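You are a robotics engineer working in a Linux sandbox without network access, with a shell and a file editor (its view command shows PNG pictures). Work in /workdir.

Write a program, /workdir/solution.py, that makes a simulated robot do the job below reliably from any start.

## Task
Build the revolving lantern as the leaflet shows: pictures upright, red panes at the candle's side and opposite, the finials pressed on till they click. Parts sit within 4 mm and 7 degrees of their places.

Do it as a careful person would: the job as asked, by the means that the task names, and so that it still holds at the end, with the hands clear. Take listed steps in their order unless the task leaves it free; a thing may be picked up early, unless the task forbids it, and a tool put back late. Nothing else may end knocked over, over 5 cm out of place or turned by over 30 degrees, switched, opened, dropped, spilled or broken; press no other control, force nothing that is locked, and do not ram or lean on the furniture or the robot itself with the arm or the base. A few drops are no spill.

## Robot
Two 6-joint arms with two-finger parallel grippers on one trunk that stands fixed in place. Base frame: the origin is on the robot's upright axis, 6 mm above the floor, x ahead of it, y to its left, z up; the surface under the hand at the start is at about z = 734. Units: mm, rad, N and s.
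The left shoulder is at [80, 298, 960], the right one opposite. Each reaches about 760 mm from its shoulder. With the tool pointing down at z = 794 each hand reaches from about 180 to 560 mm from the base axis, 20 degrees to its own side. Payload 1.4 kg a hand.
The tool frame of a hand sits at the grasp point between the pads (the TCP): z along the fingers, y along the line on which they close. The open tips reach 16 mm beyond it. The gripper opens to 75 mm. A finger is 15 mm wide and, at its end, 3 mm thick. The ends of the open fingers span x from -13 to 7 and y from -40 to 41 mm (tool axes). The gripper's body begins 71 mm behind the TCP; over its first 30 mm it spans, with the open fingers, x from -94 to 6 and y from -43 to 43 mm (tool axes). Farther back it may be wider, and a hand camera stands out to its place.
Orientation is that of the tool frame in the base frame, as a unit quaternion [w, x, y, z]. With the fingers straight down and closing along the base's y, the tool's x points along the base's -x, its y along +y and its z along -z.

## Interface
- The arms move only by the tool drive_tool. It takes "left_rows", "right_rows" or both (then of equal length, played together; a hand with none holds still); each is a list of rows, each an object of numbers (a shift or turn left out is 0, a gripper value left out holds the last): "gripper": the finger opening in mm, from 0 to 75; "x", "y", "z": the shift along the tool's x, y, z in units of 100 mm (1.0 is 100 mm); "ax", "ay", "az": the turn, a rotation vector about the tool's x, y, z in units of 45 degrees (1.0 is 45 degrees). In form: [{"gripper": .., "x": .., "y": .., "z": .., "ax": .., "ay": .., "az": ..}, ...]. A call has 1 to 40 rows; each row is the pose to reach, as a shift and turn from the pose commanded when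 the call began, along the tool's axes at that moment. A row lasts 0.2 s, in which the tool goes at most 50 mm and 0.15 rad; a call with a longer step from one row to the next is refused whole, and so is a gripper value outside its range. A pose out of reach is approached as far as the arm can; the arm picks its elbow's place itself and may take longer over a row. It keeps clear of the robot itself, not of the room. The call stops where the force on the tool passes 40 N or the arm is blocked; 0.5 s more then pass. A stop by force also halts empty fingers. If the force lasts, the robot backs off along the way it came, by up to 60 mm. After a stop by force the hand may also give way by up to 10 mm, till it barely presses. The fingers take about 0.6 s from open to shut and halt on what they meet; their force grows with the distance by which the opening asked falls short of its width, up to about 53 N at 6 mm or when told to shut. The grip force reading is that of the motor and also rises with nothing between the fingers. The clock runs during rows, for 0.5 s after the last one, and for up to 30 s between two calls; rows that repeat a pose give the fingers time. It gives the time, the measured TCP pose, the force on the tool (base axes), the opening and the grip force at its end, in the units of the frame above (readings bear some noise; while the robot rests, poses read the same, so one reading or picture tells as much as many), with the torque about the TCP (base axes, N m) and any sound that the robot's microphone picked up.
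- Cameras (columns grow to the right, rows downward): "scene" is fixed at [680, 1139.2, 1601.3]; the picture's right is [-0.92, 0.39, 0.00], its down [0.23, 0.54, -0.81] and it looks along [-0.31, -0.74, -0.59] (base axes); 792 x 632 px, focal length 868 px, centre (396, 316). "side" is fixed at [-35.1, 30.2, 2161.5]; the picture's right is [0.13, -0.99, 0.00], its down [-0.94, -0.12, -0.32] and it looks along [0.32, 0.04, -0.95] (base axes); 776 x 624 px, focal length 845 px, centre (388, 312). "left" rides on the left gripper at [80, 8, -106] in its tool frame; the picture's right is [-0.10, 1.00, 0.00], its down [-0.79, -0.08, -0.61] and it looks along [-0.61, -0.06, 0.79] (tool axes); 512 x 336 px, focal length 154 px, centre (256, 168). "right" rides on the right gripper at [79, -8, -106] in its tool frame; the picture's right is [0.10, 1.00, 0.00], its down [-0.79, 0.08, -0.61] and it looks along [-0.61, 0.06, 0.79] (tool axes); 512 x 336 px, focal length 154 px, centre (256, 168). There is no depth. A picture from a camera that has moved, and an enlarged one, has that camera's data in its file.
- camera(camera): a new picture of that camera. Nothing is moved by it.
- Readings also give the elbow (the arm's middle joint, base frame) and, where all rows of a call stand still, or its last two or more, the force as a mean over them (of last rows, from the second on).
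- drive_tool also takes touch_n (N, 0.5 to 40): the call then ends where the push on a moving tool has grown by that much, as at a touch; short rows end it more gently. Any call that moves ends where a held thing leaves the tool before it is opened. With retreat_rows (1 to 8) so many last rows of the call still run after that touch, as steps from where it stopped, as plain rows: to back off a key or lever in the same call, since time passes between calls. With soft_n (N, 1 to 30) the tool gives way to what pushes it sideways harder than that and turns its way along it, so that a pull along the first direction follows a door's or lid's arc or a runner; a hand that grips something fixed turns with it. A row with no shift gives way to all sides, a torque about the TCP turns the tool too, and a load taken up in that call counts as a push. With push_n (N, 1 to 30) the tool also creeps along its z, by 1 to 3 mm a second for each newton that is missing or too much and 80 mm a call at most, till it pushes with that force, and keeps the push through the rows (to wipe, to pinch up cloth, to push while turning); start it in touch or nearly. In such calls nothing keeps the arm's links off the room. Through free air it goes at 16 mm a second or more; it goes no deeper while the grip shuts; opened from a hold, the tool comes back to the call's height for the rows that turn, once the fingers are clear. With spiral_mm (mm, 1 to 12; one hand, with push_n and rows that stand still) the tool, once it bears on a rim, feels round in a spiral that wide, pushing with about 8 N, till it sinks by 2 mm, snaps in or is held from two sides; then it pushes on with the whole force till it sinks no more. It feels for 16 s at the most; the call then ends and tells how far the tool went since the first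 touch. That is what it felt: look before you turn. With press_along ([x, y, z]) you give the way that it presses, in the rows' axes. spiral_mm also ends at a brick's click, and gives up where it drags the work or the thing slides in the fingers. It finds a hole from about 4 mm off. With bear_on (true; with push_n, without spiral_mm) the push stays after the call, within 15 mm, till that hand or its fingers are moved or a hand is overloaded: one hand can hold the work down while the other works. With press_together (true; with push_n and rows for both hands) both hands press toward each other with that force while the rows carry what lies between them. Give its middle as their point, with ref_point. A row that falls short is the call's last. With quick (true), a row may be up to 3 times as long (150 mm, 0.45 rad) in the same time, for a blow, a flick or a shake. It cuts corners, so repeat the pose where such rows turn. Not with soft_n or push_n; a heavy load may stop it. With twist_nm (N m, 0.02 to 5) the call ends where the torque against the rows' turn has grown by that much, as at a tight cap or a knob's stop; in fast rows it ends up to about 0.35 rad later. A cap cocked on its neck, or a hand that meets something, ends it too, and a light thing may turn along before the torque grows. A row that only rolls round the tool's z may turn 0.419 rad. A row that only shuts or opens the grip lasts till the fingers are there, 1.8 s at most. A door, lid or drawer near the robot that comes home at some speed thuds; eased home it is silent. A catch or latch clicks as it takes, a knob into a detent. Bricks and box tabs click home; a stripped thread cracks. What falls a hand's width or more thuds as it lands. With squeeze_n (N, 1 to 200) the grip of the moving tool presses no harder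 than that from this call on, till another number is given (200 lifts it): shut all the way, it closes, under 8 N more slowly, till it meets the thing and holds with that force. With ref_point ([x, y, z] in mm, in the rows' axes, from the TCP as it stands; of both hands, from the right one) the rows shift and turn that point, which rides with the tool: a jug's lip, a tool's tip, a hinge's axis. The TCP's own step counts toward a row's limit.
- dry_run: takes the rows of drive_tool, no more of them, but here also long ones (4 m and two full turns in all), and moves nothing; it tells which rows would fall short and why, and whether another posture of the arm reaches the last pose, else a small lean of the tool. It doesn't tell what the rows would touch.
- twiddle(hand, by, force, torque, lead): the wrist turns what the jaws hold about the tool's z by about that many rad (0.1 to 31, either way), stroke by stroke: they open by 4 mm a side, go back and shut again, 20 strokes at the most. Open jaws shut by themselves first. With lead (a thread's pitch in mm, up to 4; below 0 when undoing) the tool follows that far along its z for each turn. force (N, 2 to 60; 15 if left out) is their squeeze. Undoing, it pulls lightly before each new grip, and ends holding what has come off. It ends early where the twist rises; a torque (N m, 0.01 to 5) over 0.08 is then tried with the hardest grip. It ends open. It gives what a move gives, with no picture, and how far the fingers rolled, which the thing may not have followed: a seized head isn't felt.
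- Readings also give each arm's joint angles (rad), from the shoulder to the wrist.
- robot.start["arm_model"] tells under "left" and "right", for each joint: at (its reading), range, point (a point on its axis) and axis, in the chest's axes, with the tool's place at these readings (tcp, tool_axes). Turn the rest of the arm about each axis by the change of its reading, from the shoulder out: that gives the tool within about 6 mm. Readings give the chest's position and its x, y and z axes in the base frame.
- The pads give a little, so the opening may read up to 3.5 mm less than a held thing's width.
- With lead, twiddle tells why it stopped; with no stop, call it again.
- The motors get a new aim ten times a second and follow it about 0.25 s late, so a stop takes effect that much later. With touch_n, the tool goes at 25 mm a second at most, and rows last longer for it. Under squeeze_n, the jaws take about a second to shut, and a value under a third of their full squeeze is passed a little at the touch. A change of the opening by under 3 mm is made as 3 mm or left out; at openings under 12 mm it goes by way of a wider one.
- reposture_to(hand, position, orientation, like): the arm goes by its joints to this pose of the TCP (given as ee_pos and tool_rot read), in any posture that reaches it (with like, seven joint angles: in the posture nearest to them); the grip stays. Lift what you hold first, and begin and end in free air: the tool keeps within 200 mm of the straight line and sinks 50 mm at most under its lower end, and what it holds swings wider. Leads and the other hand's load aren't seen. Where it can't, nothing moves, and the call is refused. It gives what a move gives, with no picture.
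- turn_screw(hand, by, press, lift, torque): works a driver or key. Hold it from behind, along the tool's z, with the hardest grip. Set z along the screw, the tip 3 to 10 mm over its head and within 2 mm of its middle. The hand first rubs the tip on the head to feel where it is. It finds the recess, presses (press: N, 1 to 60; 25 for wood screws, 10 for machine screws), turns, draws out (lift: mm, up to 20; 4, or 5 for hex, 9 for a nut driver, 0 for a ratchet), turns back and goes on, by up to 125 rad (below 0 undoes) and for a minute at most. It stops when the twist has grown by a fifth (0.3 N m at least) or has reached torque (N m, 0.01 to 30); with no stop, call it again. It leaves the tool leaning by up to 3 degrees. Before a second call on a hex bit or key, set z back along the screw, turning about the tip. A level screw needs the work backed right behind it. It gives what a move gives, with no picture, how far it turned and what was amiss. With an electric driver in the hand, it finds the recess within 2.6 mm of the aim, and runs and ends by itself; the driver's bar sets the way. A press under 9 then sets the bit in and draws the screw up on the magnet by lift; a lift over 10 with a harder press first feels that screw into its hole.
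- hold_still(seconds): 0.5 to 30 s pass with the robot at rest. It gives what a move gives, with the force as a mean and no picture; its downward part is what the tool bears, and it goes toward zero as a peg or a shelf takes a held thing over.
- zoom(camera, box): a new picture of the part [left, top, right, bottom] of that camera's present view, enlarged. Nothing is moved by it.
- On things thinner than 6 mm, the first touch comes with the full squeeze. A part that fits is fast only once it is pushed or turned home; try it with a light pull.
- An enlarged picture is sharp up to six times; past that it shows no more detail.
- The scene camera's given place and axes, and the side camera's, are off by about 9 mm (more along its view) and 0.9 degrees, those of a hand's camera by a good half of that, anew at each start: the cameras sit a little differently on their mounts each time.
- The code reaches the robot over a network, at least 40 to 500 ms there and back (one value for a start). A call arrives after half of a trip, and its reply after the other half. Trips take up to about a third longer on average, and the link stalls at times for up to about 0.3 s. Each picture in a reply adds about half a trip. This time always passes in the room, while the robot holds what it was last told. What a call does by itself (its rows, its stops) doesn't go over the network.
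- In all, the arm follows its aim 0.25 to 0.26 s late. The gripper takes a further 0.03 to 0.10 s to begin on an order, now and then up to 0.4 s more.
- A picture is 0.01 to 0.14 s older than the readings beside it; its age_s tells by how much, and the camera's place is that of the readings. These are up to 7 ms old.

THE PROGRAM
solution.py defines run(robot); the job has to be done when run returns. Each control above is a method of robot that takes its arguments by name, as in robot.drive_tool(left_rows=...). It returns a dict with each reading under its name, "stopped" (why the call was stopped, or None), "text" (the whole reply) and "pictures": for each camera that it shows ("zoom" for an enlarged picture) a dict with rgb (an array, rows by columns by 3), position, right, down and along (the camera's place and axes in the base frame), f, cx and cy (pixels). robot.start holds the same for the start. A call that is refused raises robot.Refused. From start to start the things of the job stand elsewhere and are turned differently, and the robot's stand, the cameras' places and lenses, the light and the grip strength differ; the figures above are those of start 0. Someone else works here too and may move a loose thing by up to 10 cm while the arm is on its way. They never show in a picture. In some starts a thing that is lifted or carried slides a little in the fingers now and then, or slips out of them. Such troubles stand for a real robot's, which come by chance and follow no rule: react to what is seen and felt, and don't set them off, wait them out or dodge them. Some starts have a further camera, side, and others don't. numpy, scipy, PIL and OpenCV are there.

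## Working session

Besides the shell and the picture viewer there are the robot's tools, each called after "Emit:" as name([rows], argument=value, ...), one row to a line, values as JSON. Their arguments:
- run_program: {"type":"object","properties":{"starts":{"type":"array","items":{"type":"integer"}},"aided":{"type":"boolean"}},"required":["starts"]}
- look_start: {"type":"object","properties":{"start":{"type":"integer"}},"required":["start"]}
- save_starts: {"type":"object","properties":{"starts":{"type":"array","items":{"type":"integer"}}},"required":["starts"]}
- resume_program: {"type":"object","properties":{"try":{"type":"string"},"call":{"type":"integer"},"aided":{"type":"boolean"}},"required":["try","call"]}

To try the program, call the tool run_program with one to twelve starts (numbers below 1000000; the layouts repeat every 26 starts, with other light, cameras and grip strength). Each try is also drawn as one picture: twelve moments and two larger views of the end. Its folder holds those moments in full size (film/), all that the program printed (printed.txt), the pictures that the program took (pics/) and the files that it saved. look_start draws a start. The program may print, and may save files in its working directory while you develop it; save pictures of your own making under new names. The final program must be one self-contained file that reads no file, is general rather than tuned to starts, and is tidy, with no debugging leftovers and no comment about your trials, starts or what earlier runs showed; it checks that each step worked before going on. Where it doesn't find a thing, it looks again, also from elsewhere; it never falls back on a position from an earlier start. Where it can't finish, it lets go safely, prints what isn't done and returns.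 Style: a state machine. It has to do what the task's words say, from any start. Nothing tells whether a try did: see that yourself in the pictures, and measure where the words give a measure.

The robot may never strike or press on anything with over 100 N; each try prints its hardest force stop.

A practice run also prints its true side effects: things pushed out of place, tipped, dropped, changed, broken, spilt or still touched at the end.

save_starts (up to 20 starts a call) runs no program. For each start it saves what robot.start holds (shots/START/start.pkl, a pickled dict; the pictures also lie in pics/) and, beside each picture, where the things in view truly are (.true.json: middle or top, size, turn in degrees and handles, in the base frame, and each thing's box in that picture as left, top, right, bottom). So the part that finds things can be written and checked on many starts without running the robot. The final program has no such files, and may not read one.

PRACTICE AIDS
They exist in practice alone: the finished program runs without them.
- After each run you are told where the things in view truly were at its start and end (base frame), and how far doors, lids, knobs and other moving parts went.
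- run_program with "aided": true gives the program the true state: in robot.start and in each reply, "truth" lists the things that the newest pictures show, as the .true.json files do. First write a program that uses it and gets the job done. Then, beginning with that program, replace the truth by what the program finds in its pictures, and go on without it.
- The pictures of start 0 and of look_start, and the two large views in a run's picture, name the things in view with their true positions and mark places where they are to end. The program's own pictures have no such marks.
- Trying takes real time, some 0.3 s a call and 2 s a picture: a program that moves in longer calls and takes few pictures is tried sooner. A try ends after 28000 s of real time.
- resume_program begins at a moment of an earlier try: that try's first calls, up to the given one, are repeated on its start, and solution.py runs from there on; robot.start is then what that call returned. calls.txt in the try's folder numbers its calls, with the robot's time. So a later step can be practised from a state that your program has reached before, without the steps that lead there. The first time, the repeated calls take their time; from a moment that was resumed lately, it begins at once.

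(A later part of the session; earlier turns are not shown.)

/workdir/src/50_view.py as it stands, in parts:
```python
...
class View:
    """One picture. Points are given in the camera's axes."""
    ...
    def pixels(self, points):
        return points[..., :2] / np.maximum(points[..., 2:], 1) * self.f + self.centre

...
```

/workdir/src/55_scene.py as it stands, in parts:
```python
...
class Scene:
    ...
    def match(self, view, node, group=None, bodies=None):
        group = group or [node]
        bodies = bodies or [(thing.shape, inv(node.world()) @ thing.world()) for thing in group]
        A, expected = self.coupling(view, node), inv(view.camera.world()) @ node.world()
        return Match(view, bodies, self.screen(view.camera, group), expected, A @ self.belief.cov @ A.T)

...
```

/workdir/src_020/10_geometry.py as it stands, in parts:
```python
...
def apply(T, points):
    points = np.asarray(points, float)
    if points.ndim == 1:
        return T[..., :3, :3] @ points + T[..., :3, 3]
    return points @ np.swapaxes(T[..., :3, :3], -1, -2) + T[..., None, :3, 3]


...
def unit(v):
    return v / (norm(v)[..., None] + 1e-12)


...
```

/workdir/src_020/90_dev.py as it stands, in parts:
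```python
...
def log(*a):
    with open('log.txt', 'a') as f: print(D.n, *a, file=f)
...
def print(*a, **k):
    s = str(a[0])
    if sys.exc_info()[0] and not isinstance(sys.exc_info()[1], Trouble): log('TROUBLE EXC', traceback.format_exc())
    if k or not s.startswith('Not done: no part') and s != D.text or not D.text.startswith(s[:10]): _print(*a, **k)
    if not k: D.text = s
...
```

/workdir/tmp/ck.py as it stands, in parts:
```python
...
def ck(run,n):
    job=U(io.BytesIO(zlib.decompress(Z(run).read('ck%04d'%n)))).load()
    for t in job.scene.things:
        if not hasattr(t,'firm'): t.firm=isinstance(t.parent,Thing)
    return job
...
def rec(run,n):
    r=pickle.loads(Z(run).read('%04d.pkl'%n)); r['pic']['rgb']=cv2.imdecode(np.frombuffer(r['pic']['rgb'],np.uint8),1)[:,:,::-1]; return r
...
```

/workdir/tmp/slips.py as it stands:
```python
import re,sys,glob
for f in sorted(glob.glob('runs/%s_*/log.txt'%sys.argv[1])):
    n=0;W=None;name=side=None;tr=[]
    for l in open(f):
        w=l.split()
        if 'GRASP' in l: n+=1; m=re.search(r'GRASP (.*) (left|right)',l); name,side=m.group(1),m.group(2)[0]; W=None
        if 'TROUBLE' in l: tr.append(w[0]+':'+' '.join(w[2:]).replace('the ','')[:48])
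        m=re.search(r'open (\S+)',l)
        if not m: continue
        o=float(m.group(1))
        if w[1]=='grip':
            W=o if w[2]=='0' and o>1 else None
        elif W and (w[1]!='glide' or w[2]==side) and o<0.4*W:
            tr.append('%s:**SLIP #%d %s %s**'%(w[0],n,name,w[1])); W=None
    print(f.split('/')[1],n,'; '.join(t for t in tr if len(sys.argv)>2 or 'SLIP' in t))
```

Emit:
run_program(starts=[11,19,22,24,26,27,28,33,14,15,18,21], aided=true)

```text
start 11: the program ran to its end; ended at 1156 s after 714 calls; force stops 0; side effects: none; picture: runs/021_start11/film.png
truly, at the start (base frame, mm): lantern base middle [490.0, 78.0, 741.0], turned -92.0 degrees; lantern post middle [527.0, -121.0, 820.0], turned -90.0 degrees; lantern post middle [527.0, -176.0, 820.0], turned -90.0 degrees; lantern post middle [527.0, -231.0, 820.0], turned -90.0 degrees; lantern post middle [527.0, -286.0, 820.0], turned -90.0 degrees; lantern pane middle [564.0, 336.0, 800.0], turned -108.0 degrees; lantern pane middle [598.0, 324.0, 800.0], turned -108.0 degrees; lantern pane middle [636.0, 312.0, 800.0], turned -108.0 degrees; lantern pane middle [670.0, 301.0, 800.0], turned -108.0 degrees; battery candle middle [321.0, -116.0, 754.0], turned -161.0 degrees; spindle middle [527.0, -66.0, 808.0], turned -90.0 degrees; vane wheel middle [406.0, -70.0, 764.0], turned -177.0 degrees; top frame middle [382.0, 338.0, 736.0], turned -65.0 degrees; finial middle [311.0, 77.0, 741.0], turned -150.0 degrees; finial middle [242.0, 12.0, 741.0], turned -178.0 degrees; finial middle [346.0, -230.0, 741.0], turned -69.0 degrees
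truly, at the end (base frame, mm): lantern base middle [360.0, -2.0, 741.0], turned -90.0 degrees; lantern post middle [304.0, -58.0, 818.0], turned -89.0 degrees; lantern post middle [416.0, -58.0, 818.0], turned -90.0 degrees; lantern post middle [416.0, 54.0, 818.0], turned -89.0 degrees; lantern post middle [304.0, 54.0, 818.0], turned 0.0 degrees; lantern pane middle [416.0, -2.0, 812.0], turned 90.0 degrees; lantern pane middle [361.0, -58.0, 812.0], turned -180.0 degrees; lantern pane middle [304.0, -2.0, 812.0], turned 90.0 degrees; lantern pane middle [361.0, 54.0, 812.0], turned 180.0 degrees; battery candle middle [330.0, -2.0, 759.0], turned -137.0 degrees; spindle middle [360.0, -2.0, 806.0], turned -45.0 degrees; vane wheel middle [360.0, -2.0, 832.0], turned 176.0 degrees; top frame middle [360.0, -2.0, 881.0], turned 180.0 degrees; finial middle [416.0, 54.0, 900.0], turned 54.0 degrees; finial middle [304.0, 54.0, 900.0], turned 53.0 degrees; finial middle [304.0, -58.0, 900.0], turned 165.0 degrees
CALIBRATE: no longer in its place: candle
calls 714 t 1155.7

start 19: the program ran to its end; ended at 1256 s after 812 calls; force stops 0; side effects: none; picture: runs/021_start19/film.png
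truly, at the start (base frame, mm): lantern base middle [501.0, 114.0, 740.0], turned -24.0 degrees; lantern post middle [504.0, -169.0, 819.0], turned -98.0 degrees; lantern post middle [496.0, -223.0, 819.0], turned -98.0 degrees; lantern post middle [487.0, -277.0, 819.0], turned -98.0 degrees; lantern post middle [479.0, -332.0, 819.0], turned -98.0 degrees; lantern pane middle [624.0, 372.0, 799.0], turned -129.0 degrees; lantern pane middle [652.0, 350.0, 799.0], turned -129.0 degrees; lantern pane middle [683.0, 325.0, 799.0], turned -129.0 degrees; lantern pane middle [711.0, 302.0, 799.0], turned -129.0 degrees; battery candle middle [338.0, -266.0, 753.0], turned -54.0 degrees; spindle middle [512.0, -114.0, 807.0], turned -98.0 degrees; vane wheel middle [334.0, 81.0, 763.0], turned -101.0 degrees; top frame middle [461.0, 386.0, 735.0], turned 119.0 degrees; finial middle [351.0, -53.0, 740.0], turned 177.0 degrees; finial middle [315.0, -119.0, 740.0], turned 152.0 degrees; finial middle [236.0, -118.0, 740.0], turned -97.0 degrees
truly, at the end (base frame, mm): lantern base middle [354.0, 18.0, 740.0], turned -90.0 degrees; lantern post middle [298.0, -38.0, 817.0], turned -91.0 degrees; lantern post middle [411.0, -38.0, 817.0], turned 180.0 degrees; lantern post middle [299.0, 74.0, 817.0], turned 0.0 degrees; lantern post middle [411.0, 74.0, 817.0], turned -88.0 degrees; lantern pane middle [411.0, 18.0, 811.0], turned 90.0 degrees; lantern pane middle [355.0, -38.0, 811.0], turned 180.0 degrees; lantern pane middle [299.0, 18.0, 811.0], turned 90.0 degrees; lantern pane middle [355.0, 74.0, 811.0], turned 179.0 degrees; battery candle middle [324.0, 17.0, 758.0], turned 5.0 degrees; spindle middle [355.0, 17.0, 805.0], turned -39.0 degrees; vane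 wheel middle [355.0, 17.0, 831.0], turned -166.0 degrees; top frame middle [355.0, 18.0, 880.0], turned 90.0 degrees; finial middle [411.0, 74.0, 899.0], turned 54.0 degrees; finial middle [411.0, -38.0, 899.0], turned -150.0 degrees; finial middle [298.0, -38.0, 899.0], turned 116.0 degrees
PICK: the base lies otherwise than planned for
PICK: the left arm has no free way
PICK: the finial lies otherwise than planned for
PICK: the left arm fell short of a pose
PICK: no longer in its place: finial
calls 812 t 1255.5

start 22: the program ran to its end; ended at 1020 s after 666 calls; force stops 0; side effects: none; picture: runs/021_start22/film.png
truly, at the start (base frame, mm): lantern base middle [444.0, 162.0, 749.0], turned 100.0 degrees; lantern post middle [564.0, -95.0, 828.0], turned -68.0 degrees; lantern post middle [584.0, -146.0, 828.0], turned -68.0 degrees; lantern post middle [604.0, -197.0, 828.0], turned -68.0 degrees; lantern post middle [625.0, -248.0, 828.0], turned -68.0 degrees; lantern pane middle [454.0, 420.0, 808.0], turned -58.0 degrees; lantern pane middle [485.0, 440.0, 808.0], turned -58.0 degrees; lantern pane middle [518.0, 461.0, 808.0], turned -58.0 degrees; lantern pane middle [549.0, 480.0, 808.0], turned -58.0 degrees; battery candle middle [390.0, -266.0, 762.0], turned 15.0 degrees; spindle middle [543.0, -44.0, 816.0], turned -68.0 degrees; vane wheel middle [446.0, -132.0, 772.0], turned -147.0 degrees; top frame middle [299.0, 474.0, 744.0], turned -83.0 degrees; finial middle [489.0, 17.0, 748.0], turned 61.0 degrees; finial middle [434.0, -48.0, 752.0], turned -113.0 degrees; finial middle [314.0, -83.0, 748.0], turned 134.0 degrees
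truly, at the end (base frame, mm): lantern base middle [358.0, 59.0, 749.0], turned -180.0 degrees; lantern post middle [302.0, 115.0, 826.0], turned 1.0 degrees; lantern post middle [414.0, 116.0, 826.0], turned 1.0 degrees; lantern post middle [415.0, 4.0, 826.0], turned -91.0 degrees; lantern post middle [303.0, 3.0, 826.0], turned 1.0 degrees; lantern pane middle [359.0, 3.0, 820.0], turned 1.0 degrees; lantern pane middle [414.0, 60.0, 820.0], turned -90.0 degrees; lantern pane middle [358.0, 115.0, 820.0], turned 1.0 degrees; lantern pane middle [302.0, 59.0, 820.0], turned -89.0 degrees; battery candle middle [357.0, 89.0, 767.0], turned 32.0 degrees; spindle middle [358.0, 59.0, 814.0], turned -44.0 degrees; vane wheel middle [358.0, 60.0, 840.0], turned -71.0 degrees; top frame middle [358.0, 59.0, 889.0], turned -90.0 degrees; finial middle [303.0, 3.0, 908.0], turned -175.0 degrees; finial middle [415.0, 4.0, 908.0], turned -52.0 degrees; finial middle [414.0, 116.0, 908.0], turned -74.0 degrees
calls 666 t 1019.6

start 24: the program ran to its end; ended at 1213 s after 739 calls; force stops 0; side effects: none; picture: runs/021_start24/film.png
truly, at the start (base frame, mm): lantern base middle [510.0, -48.0, 742.0], turned -108.0 degrees; lantern post middle [513.0, -239.0, 821.0], turned -104.0 degrees; lantern post middle [500.0, -293.0, 821.0], turned -104.0 degrees; lantern post middle [487.0, -346.0, 821.0], turned -104.0 degrees; lantern post middle [474.0, -400.0, 821.0], turned -104.0 degrees; lantern pane middle [531.0, 195.0, 801.0], turned -110.0 degrees; lantern pane middle [565.0, 183.0, 801.0], turned -110.0 degrees; lantern pane middle [603.0, 169.0, 801.0], turned -110.0 degrees; lantern pane middle [636.0, 157.0, 801.0], turned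 -110.0 degrees; battery candle middle [345.0, -335.0, 755.0], turned 84.0 degrees; spindle middle [526.0, -186.0, 809.0], turned -104.0 degrees; vane wheel middle [599.0, -392.0, 765.0], turned 30.0 degrees; top frame middle [411.0, 228.0, 737.0], turned 175.0 degrees; finial middle [347.0, -77.0, 742.0], turned -15.0 degrees; finial middle [351.0, -252.0, 742.0], turned -156.0 degrees; finial middle [246.0, -256.0, 742.0], turned 87.0 degrees
truly, at the end (base frame, mm): lantern base middle [360.0, 34.0, 742.0], turned -90.0 degrees; lantern post middle [304.0, 90.0, 819.0], turned 0.0 degrees; lantern post middle [416.0, 89.0, 819.0], turned 0.0 degrees; lantern post middle [416.0, -22.0, 819.0], turned -91.0 degrees; lantern post middle [304.0, -22.0, 819.0], turned -1.0 degrees; lantern pane middle [416.0, 33.0, 813.0], turned 90.0 degrees; lantern pane middle [360.0, -22.0, 813.0], turned 180.0 degrees; lantern pane middle [305.0, 35.0, 813.0], turned 90.0 degrees; lantern pane middle [361.0, 90.0, 813.0], turned 179.0 degrees; battery candle middle [330.0, 34.0, 760.0], turned 128.0 degrees; spindle middle [360.0, 34.0, 807.0], turned -45.0 degrees; vane wheel middle [360.0, 34.0, 833.0], turned 90.0 degrees; top frame middle [360.0, 33.0, 883.0], turned 180.0 degrees; finial middle [416.0, 89.0, 901.0], turned 51.0 degrees; finial middle [304.0, -22.0, 901.0], turned -122.0 degrees; finial middle [416.0, -22.0, 901.0], turned -75.0 degrees
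PICK: a pose is out of the left arm's reach
PICK: stopped in row 7 (left hand): the held thing left the tool; the commanded pose is now the measured one
PICK: stopped in row 7 (right hand): the held thing left the tool; the commanded pose is now the measured one
calls 739 t 1212.8

start 26: the program ran to its end; ended at 1053 s after 667 calls; force stops 0; side effects: none; picture: runs/021_start26/film.png
truly, at the start (base frame, mm): lantern base middle [494.0, 278.0, 741.0], turned 75.0 degrees; lantern post middle [537.0, -36.0, 819.0], turned -87.0 degrees; lantern post middle [540.0, -91.0, 819.0], turned -87.0 degrees; lantern post middle [543.0, -146.0, 819.0], turned -87.0 degrees; lantern post middle [545.0, -201.0, 819.0], turned -87.0 degrees; lantern pane middle [428.0, 461.0, 800.0], turned -93.0 degrees; lantern pane middle [463.0, 460.0, 800.0], turned -93.0 degrees; lantern pane middle [503.0, 458.0, 800.0], turned -93.0 degrees; lantern pane middle [539.0, 456.0, 800.0], turned -93.0 degrees; battery candle middle [407.0, -93.0, 754.0], turned 6.0 degrees; spindle middle [534.0, 19.0, 807.0], turned -87.0 degrees; vane wheel middle [336.0, 159.0, 764.0], turned -112.0 degrees; top frame middle [312.0, 474.0, 736.0], turned -5.0 degrees; finial middle [290.0, 78.0, 740.0], turned 153.0 degrees; finial middle [443.0, 62.0, 740.0], turned -85.0 degrees; finial middle [249.0, -133.0, 740.0], turned 54.0 degrees
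truly, at the end (base frame, mm): lantern base middle [315.0, 20.0, 741.0], turned -91.0 degrees; lantern post middle [259.0, -35.0, 817.0], turned -91.0 degrees; lantern post middle [371.0, -37.0, 817.0], turned -92.0 degrees; lantern post middle [260.0, 76.0, 817.0], turned 1.0 degrees; lantern post middle [372.0, 75.0, 817.0], turned -1.0 degrees; lantern pane middle [372.0, 20.0, 812.0], turned 90.0 degrees; lantern pane middle [316.0, -36.0, 812.0], turned 179.0 degrees; lantern pane middle [260.0, 21.0, 812.0], turned 90.0 degrees; lantern pane middle [317.0, 76.0, 812.0], turned 179.0 degrees; battery candle middle [285.0, 20.0, 759.0], turned 36.0 degrees; spindle middle [315.0, 20.0, 805.0], turned -90.0 degrees; vane wheel middle [315.0, 20.0, 832.0], turned -81.0 degrees; top frame middle [315.0, 20.0, 881.0], turned -90.0 degrees; finial middle [371.0, -37.0, 899.0], turned 156.0 degrees; finial middle [260.0, 76.0, 899.0], turned 75.0 degrees; finial middle [372.0, 75.0, 899.0], turned 109.0 degrees
LET_GO: the pane does not sit right at side 2
calls 667 t 1052.6

start 27: the program ran to its end; ended at 1132 s after 719 calls; force stops 0; side effects: none; picture: runs/021_start27/film.png
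truly, at the start (base frame, mm): lantern base middle [332.0, 230.0, 755.0], turned -74.0 degrees; lantern post middle [615.0, 119.0, 833.0], turned -80.0 degrees; lantern post middle [625.0, 65.0, 833.0], turned -80.0 degrees; lantern post middle [635.0, 11.0, 833.0], turned -80.0 degrees; lantern post middle [645.0, -43.0, 833.0], turned -80.0 degrees; lantern pane middle [432.0, 440.0, 814.0], turned -65.0 degrees; lantern pane middle [465.0, 455.0, 814.0], turned -65.0 degrees; lantern pane middle [501.0, 471.0, 814.0], turned -65.0 degrees; lantern pane middle [534.0, 487.0, 814.0], turned -65.0 degrees; battery candle middle [514.0, -150.0, 768.0], turned -170.0 degrees; spindle middle [606.0, 173.0, 821.0], turned -80.0 degrees; vane wheel middle [494.0, 21.0, 778.0], turned 73.0 degrees; top frame middle [295.0, 412.0, 750.0], turned 22.0 degrees; finial middle [348.0, 90.0, 754.0], turned -53.0 degrees; finial middle [326.0, 20.0, 754.0], turned -126.0 degrees; finial middle [424.0, -22.0, 754.0], turned 99.0 degrees
truly, at the end (base frame, mm): lantern base middle [391.0, 17.0, 755.0], turned -91.0 degrees; lantern post middle [447.0, -39.0, 831.0], turned -90.0 degrees; lantern post middle [448.0, 73.0, 831.0], turned -91.0 degrees; lantern post middle [336.0, 74.0, 831.0], turned -92.0 degrees; lantern post middle [334.0, -38.0, 831.0], turned -1.0 degrees; lantern pane middle [447.0, 17.0, 826.0], turned -91.0 degrees; lantern pane middle [391.0, -39.0, 826.0], turned -1.0 degrees; lantern pane middle [335.0, 18.0, 826.0], turned -91.0 degrees; lantern pane middle [393.0, 73.0, 826.0], turned -1.0 degrees; battery candle middle [361.0, 17.0, 773.0], turned -140.0 degrees; spindle middle [391.0, 17.0, 819.0], turned -106.0 degrees; vane wheel middle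 [392.0, 17.0, 846.0], turned 109.0 degrees; top frame middle [391.0, 18.0, 895.0], turned -90.0 degrees; finial middle [336.0, 74.0, 913.0], turned 54.0 degrees; finial middle [448.0, 73.0, 913.0], turned 54.0 degrees; finial middle [334.0, -38.0, 913.0], turned -55.0 degrees
calls 719 t 1131.7

start 28: the program ran to its end; ended at 1098 s after 704 calls; force stops 0; side effects: none; picture: runs/021_start28/film.png
truly, at the start (base frame, mm): lantern base middle [358.0, 146.0, 757.0], turned -75.0 degrees; lantern post middle [551.0, -5.0, 836.0], turned -76.0 degrees; lantern post middle [564.0, -58.0, 836.0], turned -76.0 degrees; lantern post middle [578.0, -112.0, 836.0], turned -76.0 degrees; lantern post middle [591.0, -165.0, 836.0], turned -76.0 degrees; lantern pane middle [432.0, 412.0, 816.0], turned -83.0 degrees; lantern pane middle [468.0, 416.0, 816.0], turned -83.0 degrees; lantern pane middle [507.0, 421.0, 816.0], turned -83.0 degrees; lantern pane middle [543.0, 425.0, 816.0], turned -83.0 degrees; battery candle middle [371.0, -137.0, 770.0], turned -134.0 degrees; spindle middle [538.0, 48.0, 824.0], turned -76.0 degrees; vane wheel middle [461.0, -226.0, 780.0], turned -83.0 degrees; top frame middle [326.0, 338.0, 752.0], turned -177.0 degrees; finial middle [248.0, 15.0, 757.0], turned 72.0 degrees; finial middle [331.0, 7.0, 757.0], turned 107.0 degrees; finial middle [328.0, -93.0, 757.0], turned -5.0 degrees
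truly, at the end (base frame, mm): lantern base middle [360.0, 21.0, 757.0], turned -90.0 degrees; lantern post middle [304.0, -34.0, 834.0], turned 0.0 degrees; lantern post middle [416.0, -35.0, 834.0], turned -90.0 degrees; lantern post middle [416.0, 77.0, 834.0], turned -90.0 degrees; lantern post middle [304.0, 77.0, 834.0], turned 0.0 degrees; lantern pane middle [417.0, 21.0, 828.0], turned 90.0 degrees; lantern pane middle [361.0, -34.0, 828.0], turned 180.0 degrees; lantern pane middle [305.0, 22.0, 828.0], turned 90.0 degrees; lantern pane middle [360.0, 77.0, 828.0], turned -180.0 degrees; battery candle middle [330.0, 21.0, 775.0], turned -121.0 degrees; spindle middle [360.0, 21.0, 822.0], turned -89.0 degrees; vane wheel middle [360.0, 21.0, 848.0], turned -83.0 degrees; top frame middle [360.0, 21.0, 897.0], turned 90.0 degrees; finial middle [304.0, 77.0, 916.0], turned 141.0 degrees; finial middle [416.0, -35.0, 916.0], turned -52.0 degrees; finial middle [416.0, 77.0, 916.0], turned 64.0 degrees
CARRY: no longer in its place: base
calls 704 t 1098.0

start 33: the program ran to its end; ended at 1362 s after 852 calls; force stops 0; side effects: none; picture: runs/021_start33/film.png
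truly, at the start (base frame, mm): lantern base middle [539.0, 237.0, 745.0], turned 38.0 degrees; lantern post middle [620.0, 49.0, 824.0], turned -77.0 degrees; lantern post middle [633.0, -4.0, 824.0], turned -77.0 degrees; lantern post middle [645.0, -58.0, 824.0], turned -77.0 degrees; lantern post middle [658.0, -111.0, 824.0], turned -77.0 degrees; lantern pane middle [418.0, 443.0, 804.0], turned -74.0 degrees; lantern pane middle [453.0, 453.0, 804.0], turned -74.0 degrees; lantern pane middle [491.0, 464.0, 804.0], turned -74.0 degrees; lantern pane middle [525.0, 474.0, 804.0], turned -74.0 degrees; battery candle middle [572.0, -271.0, 758.0], turned -166.0 degrees; spindle middle [607.0, 103.0, 812.0], turned -77.0 degrees; vane wheel middle [341.0, 137.0, 768.0], turned 124.0 degrees; top frame middle [330.0, 296.0, 740.0], turned -166.0 degrees; finial middle [344.0, 33.0, 745.0], turned -47.0 degrees; finial middle [454.0, -95.0, 745.0], turned -127.0 degrees; finial middle [514.0, -203.0, 745.0], turned 119.0 degrees
truly, at the end (base frame, mm): lantern base middle [399.0, 24.0, 745.0], turned 0.0 degrees; lantern post middle [343.0, 80.0, 822.0], turned -90.0 degrees; lantern post middle [344.0, -32.0, 822.0], turned -89.0 degrees; lantern post middle [456.0, -31.0, 822.0], turned -90.0 degrees; lantern post middle [455.0, 81.0, 822.0], turned -90.0 degrees; lantern pane middle [400.0, -31.0, 816.0], turned -179.0 degrees; lantern pane middle [456.0, 25.0, 816.0], turned 90.0 degrees; lantern pane middle [400.0, 80.0, 816.0], turned -179.0 degrees; lantern pane middle [344.0, 24.0, 816.0], turned -90.0 degrees; battery candle middle [399.0, -5.0, 763.0], turned -136.0 degrees; spindle middle [400.0, 25.0, 810.0], turned -89.0 degrees; vane wheel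 middle [400.0, 25.0, 836.0], turned 95.0 degrees; top frame middle [400.0, 25.0, 885.0], turned -180.0 degrees; finial middle [455.0, 81.0, 904.0], turned 55.0 degrees; finial middle [456.0, -31.0, 904.0], turned -150.0 degrees; finial middle [343.0, 80.0, 904.0], turned 175.0 degrees
INSERT: stopped in row 6 (right hand): the held thing left the tool; the commanded pose is now the measured one
CARRY: stopped in row 4 (left hand): the held thing left the tool; the commanded pose is now the measured one
PICK: the fingers don't get to the post
calls 852 t 1362.3

start 14: the program ran to its end; ended at 1224 s after 802 calls; force stops 0; side effects: none; picture: runs/021_start14/film.png
truly, at the start (base frame, mm): lantern base middle [457.0, 95.0, 760.0], turned -91.0 degrees; lantern post middle [552.0, -120.0, 838.0], turned -89.0 degrees; lantern post middle [553.0, -175.0, 838.0], turned -89.0 degrees; lantern post middle [554.0, -230.0, 838.0], turned -89.0 degrees; lantern post middle [555.0, -285.0, 838.0], turned -89.0 degrees; lantern pane middle [473.0, 310.0, 819.0], turned -79.0 degrees; lantern pane middle [508.0, 317.0, 819.0], turned -79.0 degrees; lantern pane middle [547.0, 325.0, 819.0], turned -79.0 degrees; lantern pane middle [582.0, 332.0, 819.0], turned -79.0 degrees; battery candle middle [327.0, -170.0, 773.0], turned -116.0 degrees; spindle middle [550.0, -65.0, 826.0], turned -89.0 degrees; vane wheel middle [340.0, -57.0, 783.0], turned 37.0 degrees; top frame middle [332.0, 291.0, 755.0], turned -90.0 degrees; finial middle [244.0, -80.0, 759.0], turned 6.0 degrees; finial middle [302.0, -227.0, 759.0], turned -96.0 degrees; finial middle [362.0, -245.0, 759.0], turned -22.0 degrees
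truly, at the end (base frame, mm): lantern base middle [362.0, -3.0, 760.0], turned -91.0 degrees; lantern post middle [419.0, 52.0, 836.0], turned -1.0 degrees; lantern post middle [305.0, -58.0, 836.0], turned -1.0 degrees; lantern post middle [417.0, -60.0, 836.0], turned -91.0 degrees; lantern post middle [307.0, 54.0, 836.0], turned 0.0 degrees; lantern pane middle [418.0, -4.0, 831.0], turned -91.0 degrees; lantern pane middle [361.0, -59.0, 831.0], turned -1.0 degrees; lantern pane middle [306.0, -1.0, 831.0], turned -91.0 degrees; lantern pane middle [363.0, 53.0, 831.0], turned -1.0 degrees; spindle middle [361.0, -3.0, 824.0], turned -46.0 degrees; vane wheel middle [362.0, -3.0, 851.0], turned 126.0 degrees; top frame middle [361.0, -4.0, 900.0], turned -91.0 degrees; finial middle [419.0, 52.0, 918.0], turned 50.0 degrees; finial middle [305.0, -58.0, 918.0], turned -174.0 degrees; finial middle [417.0, -60.0, 918.0], turned -76.0 degrees; finial middle [307.0, 54.0, 918.0], turned -123.0 degrees
PICK: the fingers missed the finial
CARRY: no longer in its place: finial
calls 802 t 1223.7

start 15: the program ran to its end; ended at 1473 s after 974 calls; force stops 0; side effects: none; picture: runs/021_start15/film.png
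truly, at the start (base frame, mm): lantern base middle [473.0, 100.0, 743.0], turned -167.0 degrees; lantern post middle [625.0, -89.0, 822.0], turned -83.0 degrees; lantern post middle [631.0, -144.0, 822.0], turned -83.0 degrees; lantern post middle [638.0, -199.0, 822.0], turned -83.0 degrees; lantern post middle [644.0, -253.0, 822.0], turned -83.0 degrees; lantern pane middle [462.0, 296.0, 802.0], turned -100.0 degrees; lantern pane middle [497.0, 290.0, 802.0], turned -100.0 degrees; lantern pane middle [536.0, 283.0, 802.0], turned -100.0 degrees; lantern pane middle [572.0, 277.0, 802.0], turned -100.0 degrees; battery candle middle [496.0, -251.0, 756.0], turned 119.0 degrees; spindle middle [619.0, -35.0, 810.0], turned -83.0 degrees; vane wheel middle [476.0, -141.0, 766.0], turned 47.0 degrees; top frame middle [309.0, 311.0, 738.0], turned 171.0 degrees; finial middle [311.0, 140.0, 742.0], turned 15.0 degrees; finial middle [376.0, -48.0, 742.0], turned 89.0 degrees; finial middle [321.0, -225.0, 742.0], turned 18.0 degrees
truly, at the end (base frame, mm): lantern base middle [359.0, 2.0, 743.0], turned 180.0 degrees; lantern post middle [303.0, -53.0, 820.0], turned 0.0 degrees; lantern post middle [415.0, -54.0, 820.0], turned -90.0 degrees; lantern post middle [303.0, 58.0, 820.0], turned 0.0 degrees; lantern post middle [415.0, 58.0, 820.0], turned -90.0 degrees; lantern pane middle [359.0, -54.0, 814.0], turned 180.0 degrees; lantern pane middle [416.0, 2.0, 814.0], turned 90.0 degrees; lantern pane middle [360.0, 58.0, 814.0], turned 179.0 degrees; lantern pane middle [303.0, 3.0, 814.0], turned 89.0 degrees; battery candle middle [359.0, 32.0, 761.0], turned 165.0 degrees; spindle middle [359.0, 2.0, 808.0], turned -46.0 degrees; vane wheel middle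 [359.0, 3.0, 834.0], turned 23.0 degrees; top frame middle [359.0, 2.0, 883.0], turned -180.0 degrees; finial middle [303.0, -53.0, 902.0], turned -154.0 degrees; finial middle [415.0, 58.0, 902.0], turned 99.0 degrees; finial middle [303.0, 58.0, 902.0], turned 150.0 degrees
INSERT: the right arm fell short of a pose
calls 974 t 1473.0

start 18: the program ran to its end; ended at 1030 s after 657 calls; force stops 0; side effects: none; picture: runs/021_start18/film.png
truly, at the start (base frame, mm): lantern base middle [352.0, 212.0, 743.0], turned 104.0 degrees; lantern post middle [607.0, -5.0, 822.0], turned -48.0 degrees; lantern post middle [643.0, -46.0, 822.0], turned -48.0 degrees; lantern post middle [680.0, -87.0, 822.0], turned -48.0 degrees; lantern post middle [716.0, -128.0, 822.0], turned -48.0 degrees; lantern pane middle [351.0, 448.0, 802.0], turned -62.0 degrees; lantern pane middle [383.0, 465.0, 802.0], turned -62.0 degrees; lantern pane middle [418.0, 484.0, 802.0], turned -62.0 degrees; lantern pane middle [450.0, 500.0, 802.0], turned -62.0 degrees; battery candle middle [499.0, -76.0, 756.0], turned -103.0 degrees; spindle middle [570.0, 36.0, 810.0], turned -48.0 degrees; vane wheel middle [386.0, 22.0, 766.0], turned 126.0 degrees; top frame middle [541.0, 247.0, 738.0], turned -146.0 degrees; finial middle [450.0, 97.0, 743.0], turned -83.0 degrees; finial middle [430.0, -50.0, 743.0], turned 29.0 degrees; finial middle [458.0, 36.0, 743.0], turned -69.0 degrees
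truly, at the end (base frame, mm): lantern base middle [393.0, 63.0, 743.0], turned -180.0 degrees; lantern post middle [450.0, 119.0, 820.0], turned 1.0 degrees; lantern post middle [337.0, 119.0, 820.0], turned 0.0 degrees; lantern post middle [450.0, 7.0, 820.0], turned -90.0 degrees; lantern post middle [338.0, 7.0, 820.0], turned 0.0 degrees; lantern pane middle [394.0, 7.0, 814.0], turned 0.0 degrees; lantern pane middle [450.0, 63.0, 814.0], turned -90.0 degrees; lantern pane middle [394.0, 118.0, 814.0], turned 0.0 degrees; lantern pane middle [337.0, 63.0, 814.0], turned -90.0 degrees; battery candle middle [393.0, 93.0, 761.0], turned -86.0 degrees; spindle middle [393.0, 63.0, 808.0], turned -44.0 degrees; vane wheel middle [393.0, 63.0, 834.0], turned 144.0 degrees; top frame middle [393.0, 64.0, 883.0], turned 180.0 degrees; finial middle [450.0, 7.0, 902.0], turned 170.0 degrees; finial middle [338.0, 7.0, 902.0], turned 106.0 degrees; finial middle [450.0, 119.0, 902.0], turned 111.0 degrees
calls 657 t 1029.6

start 21: the program ran to its end; ended at 1061 s after 719 calls; force stops 0; side effects: none; picture: runs/021_start21/film.png
truly, at the start (base frame, mm): lantern base middle [464.0, 26.0, 743.0], turned 7.0 degrees; lantern post middle [538.0, -162.0, 822.0], turned -83.0 degrees; lantern post middle [545.0, -216.0, 822.0], turned -83.0 degrees; lantern post middle [552.0, -271.0, 822.0], turned -83.0 degrees; lantern post middle [559.0, -325.0, 822.0], turned -83.0 degrees; lantern pane middle [492.0, 321.0, 802.0], turned -73.0 degrees; lantern pane middle [526.0, 331.0, 802.0], turned -73.0 degrees; lantern pane middle [564.0, 343.0, 802.0], turned -73.0 degrees; lantern pane middle [598.0, 354.0, 802.0], turned -73.0 degrees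; battery candle middle [396.0, -280.0, 756.0], turned -39.0 degrees; spindle middle [531.0, -107.0, 810.0], turned -83.0 degrees; vane wheel middle [400.0, -399.0, 766.0], turned 126.0 degrees; top frame middle [322.0, 224.0, 738.0], turned 4.0 degrees; finial middle [330.0, -18.0, 743.0], turned -103.0 degrees; finial middle [307.0, -169.0, 743.0], turned 54.0 degrees; finial middle [248.0, -231.0, 743.0], turned -161.0 degrees
truly, at the end (base frame, mm): lantern base middle [359.0, 1.0, 743.0], turned 0.0 degrees; lantern post middle [415.0, -56.0, 820.0], turned -91.0 degrees; lantern post middle [302.0, -55.0, 820.0], turned 0.0 degrees; lantern post middle [303.0, 57.0, 820.0], turned -1.0 degrees; lantern post middle [415.0, 56.0, 820.0], turned -88.0 degrees; lantern pane middle [359.0, -56.0, 814.0], turned 0.0 degrees; lantern pane middle [415.0, 1.0, 814.0], turned -90.0 degrees; lantern pane middle [359.0, 56.0, 814.0], turned -1.0 degrees; lantern pane middle [303.0, 1.0, 814.0], turned -90.0 degrees; battery candle middle [358.0, -30.0, 761.0], turned 7.0 degrees; spindle middle [359.0, 1.0, 808.0], turned -44.0 degrees; vane wheel middle [359.0, 1.0, 834.0], turned -128.0 degrees; top frame middle [359.0, 0.0, 883.0], turned -90.0 degrees; finial middle [415.0, 56.0, 902.0], turned 98.0 degrees; finial middle [415.0, -56.0, 902.0], turned 80.0 degrees; finial middle [303.0, 57.0, 902.0], turned -106.0 degrees
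PICK: the finial is not where it was
calls 719 t 1061.2
```

```bash
cd /workdir && cp -r src src_021; cat > tmp/w4.py <<'E'
exec(open('tmp/ck.py').read())
import glob
rows=[]
for d in sorted(glob.glob('runs/019_*')+glob.glob('runs/02[01]_*')):
    run=d[5:]; tiles={}
    for l in open(d+'/log.txt'):
        if re.match(r'\d+ INSERT pane side',l):
            n=int(l.split()[0]); k=int(l.split()[4]); best=None
            for j in 1,2:
                try: r=rec(run,n+j)
                except KeyError: continue
                for e in r['m']:
                    if e['name']=='pane' and e['ok']:
                        T=e['pose']; f=abs(unit(T[:3,3])@T[:3,1])
                        if not best or f>best[0]: best=f,T,r
            if best:
                f,T,r=best; v=View(r['pic'],None); x,z=np.meshgrid(np.linspace(-50,50,36),np.linspace(122,0,44))
                px=v.pixels(apply(T,np.c_[x.ravel(),0*x.ravel(),z.ravel()])).reshape(44,36,2).astype(np.float32)
                tiles[k]=cv2.remap(cv2.GaussianBlur(r['pic']['rgb'],(0,0),1),px,None,1)[:,:,::-1]
    if len(tiles)==4: rows.append(np.pad(np.hstack([tiles[k] for k in (1,2,3,4)]),((3,3),(5,5),(0,0))))
while len(rows)%6: rows.append(0*rows[0])
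im=np.vstack([np.hstack(rows[i:i+6]) for i in range(0,len(rows),6)]); cv2.imwrite('tmp/a.png',cv2.resize(255*(im/255)**.7,None,fx=1.3,fy=1.3)); print(im.shape)
E
python3 tmp/w4.py
```

```text
(250, 924, 3)[ WARN:0@1.198] global loadsave.cpp:1063 imwrite_ Unsupported depth image for selected encoder is fallbacked to CV_8U.
```

View /workdir/tmp/a.png

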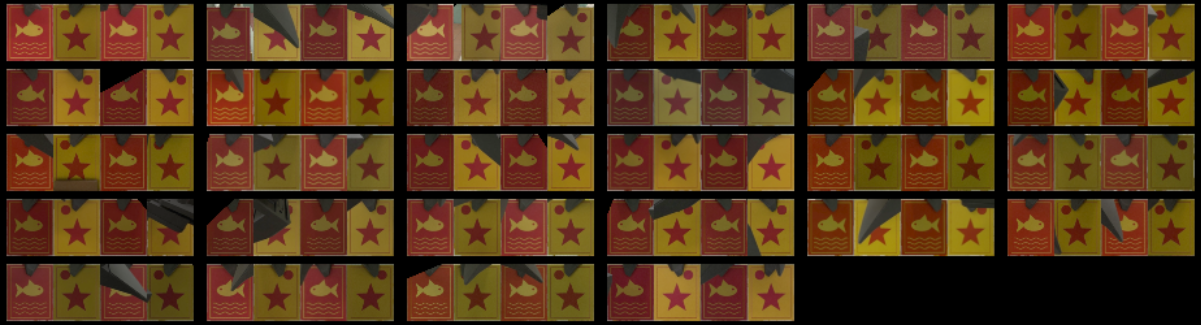

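```bash
cd /workdir && python3 tmp/slips.py 021 all | sed 's/stopped in row . (\(.\)[a-z]* hand): held thing left[ to]*/SLIP\1/g' | cut -c1-330; cat > tmp/g.sh <<'E'
#!/bin/bash
# g.sh run from to : grasps, inserts and troubles
awk -v a=$2 -v b=$3 '$1>=a && $1<=b' runs/$1/log.txt | grep "GRASP\|INSERT\|TROUBLE\|heard\|SEEK${4:+\\|$4}" | sed 's/ \+/ /g; s/ open .*//; s/ q \[.*//; s/; the commanded.*//' | cut -c1-120
E
bash tmp/g.sh 021_start15 400 1000
```

```text
021_start11 26 30:no longer in its place: candle
021_start14 26 687:fingers missed finial; 704:no longer in its place: finial
021_start15 29 595:right arm fell short of a pose; 613:right arm fell short of a pose; 631:right arm fell short of a pose; 669:right arm fell short of a pose; 684:right arm fell short of a pose; 702:right arm fell short of a pose; 740:right arm fell short of a pose; 758:right arm fell short of a pose; 779:right arm fell short of
021_start18 24 
021_start19 30 111:base lies otherwise than planned for; 576:left arm has no free way; 654:left arm has no free way; 655:left arm has no free way; 662:finial lies otherwise than planned for; 662:left arm has no free way; 669:left arm fell short of a pose; 674:no longer in its place: finial; 691:no longer in its place: finial
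021_start21 26 566:finial is not where it was
021_start22 24 
021_start24 28 338:a pose is out of left arm's reach; 350:SLIPl; 524:SLIPr; 580:left arm has no free way
021_start26 24 444:pane does not sit right at side 2; 489:left arm has no free way
021_start27 27 
021_start28 24 108:no longer in its place: base
021_start33 32 107:SLIPr; 127:SLIPl; 385:fingers don't get to post; 695:right arm has no free way
402 GRASP pane rack left [517.1 284.6 750.8] lean 25 cost 2.0
416 GRASP pane left [550.1 277.5 804.1] lean 30 cost 0.9
429 INSERT pane side 4 [302.7 0.2 755.4] lean 29
448 GRASP pane rack left [498.9 300.6 751.2] lean 25 cost 0.8
462 GRASP top frame left [310.3 309.5 740.7] lean 10 cost 0.3
474 INSERT top frame the pegs [358.9 -0.3 879.9] lean 10
490 GRASP finial left [ 363.9 -150.4 745.1] lean 32 cost 1.5
503 INSERT finial peg 3 [415.8 55.7 890.6] lean -53
517 GRASP finial left [416.2 56. 904.6] lean 16 cost 0.3
525 TEXT None ['heard: snap']
532 GRASP finial right [ 397.4 -264.1 744.8] lean -24 cost 2.5
544 INSERT finial peg 2 [415.1 -55.9 890.5] lean 63
558 GRASP finial right [415.5 -55.5 904.9] lean 16 cost 0.3
566 TEXT None ['heard: snap']
573 GRASP finial right [ 320.6 -228.3 745.1] lean 16 cost 4.0
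585 INSERT finial peg 4 [304. 57.2 890.7] lean -69
595 TROUBLE the right arm fell short of a pose
603 INSERT finial peg 4 [302.6 56.7 890.7] lean -69
613 TROUBLE the right arm fell short of a pose
621 INSERT finial peg 4 [303.3 56.5 890.8] lean -70
631 TROUBLE the right arm fell short of a pose
638 INSERT finial the place it came from [ 332.9 -224.3 744.6] lean 18
647 GRASP finial right [ 321.6 -229.9 745.1] lean 16 cost 3.9
659 INSERT finial peg 4 [302.8 56.7 890.8] lean -70
669 TROUBLE the right arm fell short of a pose
677 INSERT finial peg 4 [302.6 56.4 890.7] lean -71
684 TROUBLE the right arm fell short of a pose
692 INSERT finial peg 4 [302.9 57. 890.7] lean -71
702 TROUBLE the right arm fell short of a pose
709 INSERT finial the place it came from [ 333.9 -225.8 744.6] lean 18
718 GRASP finial right [ 322.5 -230.2 745. ] lean 16 cost 4.0
730 INSERT finial peg 4 [303.1 56.7 890.8] lean -69
740 TROUBLE the right arm fell short of a pose
748 INSERT finial peg 4 [302.9 56.6 890.8] lean -69
758 TROUBLE the right arm fell short of a pose
766 INSERT finial peg 4 [302.7 56.7 890.8] lean -70
779 TROUBLE the right arm fell short of a pose
786 INSERT finial the place it came from [ 334.9 -226.1 744.6] lean 17
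795 GRASP finial right [ 323.3 -229.8 745. ] lean 16 cost 4.0
807 INSERT finial peg 4 [302.3 56.4 890.9] lean -69
817 TROUBLE the right arm fell short of a pose
825 INSERT finial peg 4 [302.5 56.2 890.8] lean -70
835 TROUBLE the right arm fell short of a pose
843 INSERT finial peg 4 [302.5 56.3 890.8] lean -70
853 TROUBLE the right arm fell short of a pose
860 INSERT finial the place it came from [ 335.6 -225.7 744.6] lean 18
869 GRASP finial right [ 324.3 -230. 745. ] lean 24 cost 3.6
881 INSERT finial peg 4 [302.3 56.5 890.8] lean -62
895 GRASP finial right [302.3 57.3 903.3] lean 16 cost 0.3
904 TEXT None ['heard: snap']
911 GRASP finial left [310.2 137.7 745. ] lean 8 cost 3.5
922 INSERT finial a free spot [375.3 153.5 744.5] lean 9
931 GRASP finial left [365.2 160.7 744.9] lean 32 cost 1.1
943 INSERT finial peg 1 [302. -55.4 891. ] lean -54
957 GRASP finial left [302.4 -54.6 904.9] lean 16 cost 0.3
966 TEXT None ['heard: snap']
```

```bash
cd /workdir && grep "^585 \|^59[2-5] " runs/021_start15/log.txt | cut -c1-330; bash tmp/g.sh 021_start19 640 720 "TEXT\|identify\|glide" | cut -c1-110; grep "^66[89] TEXT" runs/021_start19/log.txt | cut -c1-300
```

```text
585   glide r 2 [297.  60. 941.] off 3 open 17.3
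585 INSERT finial peg 4 [304.   57.2 890.7] lean -69 q [ 1.42  0.78  1.25  1.32  1.2  -1.28]
593   look 592 l base:84/2/0.2 fini:69/0/0.2*
593   look 593 r base:87/4/0.5 fini:77/0/0.8*
593   seen [0.8 0.7 6.9|5 -6 1]
594 TEXT None ["right hand out of reach, approached as far as the arm can: row 1 (row 1: the arm would meet the robot's body; short by 4.0 mm and 0.0 rad)"]
595 TROUBLE the right arm fell short of a pose
595 == RECOVER t=915 cpu=132
645 TEXT None ['heard: snap']
653 GRASP finial left [ 233.3 -115.6 741.8] lean 32 cost 3.4
654 glide r 1 [ 110. -593. 1069.] off 7
654 TROUBLE the left arm has no free way
655 glide r 1 [ 110. -592. 1070.] off 4
655 TROUBLE the left arm has no free way
656 glide l 1 [ 325. 28. 1001.] off 12
660 GRASP finial left [ 233.3 -115.6 741.8] lean 32 cost 3.4
661 glide l 2 [ 233. -109. 796.] off 9
662 identify left fini:87/65/48.8* [ 213.5 -161.5 741.9]
662 TROUBLE the finial lies otherwise than planned for
662 TROUBLE the left arm has no free way
663 glide r 1 [ 109. -591. 1069.] off 4
664 glide l 3 [346. 196. 862.] off 5
667 GRASP finial left [ 220.7 -238.3 741.8] lean 48 cost 3.1
668 TEXT None ["left hand out of reach, approached as far as the arm can: row 28 (row 28: the arm would meet t
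669 TROUBLE the left arm fell short of a pose
670 glide l 2 [258. -35. 981.] off 4
674 TROUBLE no longer in its place: finial
675 glide l 1 [ 122. 576. 1059.] off 3
679 identify side !fini:32/6/15.7* [ 213.1 -161.6 742. ]
680 identify side !fini:32/1/6.1* [ 213.1 -161.6 742. ]
681 identify side !fini:27/7/10.9* [ 213.1 -161.6 742. ]
682 identify side [ 213.1 -161.6 742. ]
686 identify scene fini:94/7/5.1* [ 213.3 -163.6 741.8]
687 glide l 1 [ 367. 117. 1000.] off 5
691 TROUBLE no longer in its place: finial
692 glide l 1 [ 120. 577. 1058.] off 3
696 identify side !fini:46/9/11.6* [ 213.3 -163.7 741.8]
697 identify side !fini:31/1/7.3* [ 213.3 -163.7 741.8]
698 identify side !fini:25/7/10.4* [ 213.3 -163.7 741.8]
699 identify side [ 213.3 -163.7 741.8]
703 identify scene fini:94/0/0.2* [ 213.2 -163.7 741.7]
704 glide l 1 [ 284. 104. 1005.] off 5
707 GRASP finial right [ 220.8 -238.2 741.7] lean -16 cost 3.5
708 glide r 1 [ 220. -237. 797.] off 5
709 identify right fini:93/7/7.8* [ 220.8 -240.1 741.7]
716 glide l 1 [ 320. 203. 1069.] off 5
719 glide r 2 [294. 69. 933.] off 7
719 INSERT finial peg 3 [296.3 77.5 887.6] lean 71
668 TEXT None ["left hand out of reach, approached as far as the arm can: row 28 (row 28: the arm would meet the robot's body; short by 7.0 mm and 0.0 rad)"]
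```

```bash
cd /workdir && sed -n 1,48p src/30_arm.py; python3 - <<'E'
import cv2,numpy as np
a=[cv2.resize(cv2.imread(f'shots/{s}/pics/000_scene.png'),(500,400),interpolation=cv2.INTER_AREA) for s in (0,15)]
cv2.imwrite('tmp/a.png',np.hstack(a))
E
```

```text
# ---------------------------------------------------------------- the arms

STIFFNESS = np.array([80.0, 80, 80, 10, 10, 10])      # N m / rad
SAG = np.array([0, 0.8, 0.6, 2.5, 4, 2]) * 1e-3       # rad / N m, beyond the motors
PLAY = np.array([2.2, 0.3, 0, 0, 0.8, 0.7]) * 1e-3    # rad that a link trails its motor
FRICTION = np.array([3.5, 6, 4.3, 2.5, 4.5, 4.7]) * 1e-3      # rad that a motor trails its aim ...
FRICTION_BY_LOAD = np.array([0, 0.7, 0.5, 1, 1, 1]) * 1e-3    # ... and more for each N m
RUN_UP = np.array([8, 8, 8, 12, 12, 12]) * 1e-3       # rad that a joint must slide to trail by just that
WOBBLE = spread(0.5, 0.002)                           # what the calibration leaves unexplained

# Balls (x, y, z, radius) that fill a finger and the camera, in the tool's axes, and the links, in their own.
FINGER_BALLS = np.array([[x, r, z, r] for z, r, back, count in (
    (13, 2, -6, 3), (4, 2.5, -13, 3), (-6, 3.5, -21, 4), (-18, 5, -28, 4), (-33, 8, -38, 4), (-54, 12.5, -82, 5))
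    for x in np.linspace(6.5 - r, back, count)])
CAMERA_BALLS = np.array([[90, 0, -120, 23], [60, 0, -122, 12], [35, 0, -120, 11], [10, 0, -118, 11]])
LINK_BALLS = {
    1: np.array([[0, 0, z, 48] for z in (0, 65, 130, 195)]),
    2: np.array([[0, 0, 0, 55], [-50, 0, 40, 48], [-40, 0, 95, 42], [-28, 0, 145, 42], [-15, 0, 200, 42]]),
    3: np.array([[0, 0, 0, 45], [-35, 0, 30, 40], [-55, 0, 74, 40], [0, 0, 74, 42]]),
    6: np.array([[-44, 0, -115, 35], [-44, 0, -140, 36]] + [[x, y, -83, 15] for x in (-8, -32, -56, -80)
                                                           for y in (-30, 0, 30)])}


def finger_balls(opening):
    finger = FINGER_BALLS + [0, opening / 2, 0, 0]
    return np.vstack([finger, finger * [1, -1, 1, 1]])


class Linkage:
    """Joints: azimuth, shoulder, elbow (0 when straight), wrist pitch, wrist yaw, roll."""

    def __init__(self, start, side):
        model, used = start["arm_model"][side], [0, 1, 3, 4, 5, 6]
        chest = pose(Rotation.from_matrix(np.transpose(start["chest axes"])).as_matrix(), start["chest position"])
        points = apply(chest, np.array(model["point"])[used])
        axes = unit(np.array(model["axis"])[used] @ chest[:3, :3].T)
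        self.first_pose = chest @ pose(Rotation.from_matrix(np.transpose(model["tool_axes"])).as_matrix(), model["tcp"])
        wrist = points[4] + axes[4] * ((points[5] - points[4]) @ axes[4])
        self.root = np.r_[points[0, :2], points[1, 2]]
        self.lengths = norm(np.diff([self.root, *points[1:4], wrist], axis=0))
        self.tcp = -apply(inv(self.first_pose), wrist)
        self.first_q = self.joints(self.first_pose)[0]
        own_axes = [F[:3, k] for F, k in zip(self.frames(self.first_q), (2, 1, 1, 1, 0, 2))]
        self.sign = np.sign((own_axes * axes).sum(1))
        self.zero = self.first_q - self.sign * np.array(model["at"])[used]
        self.low, self.high = np.sort(self.zero + self.sign * np.array(model["range"])[used].T, axis=0)
```

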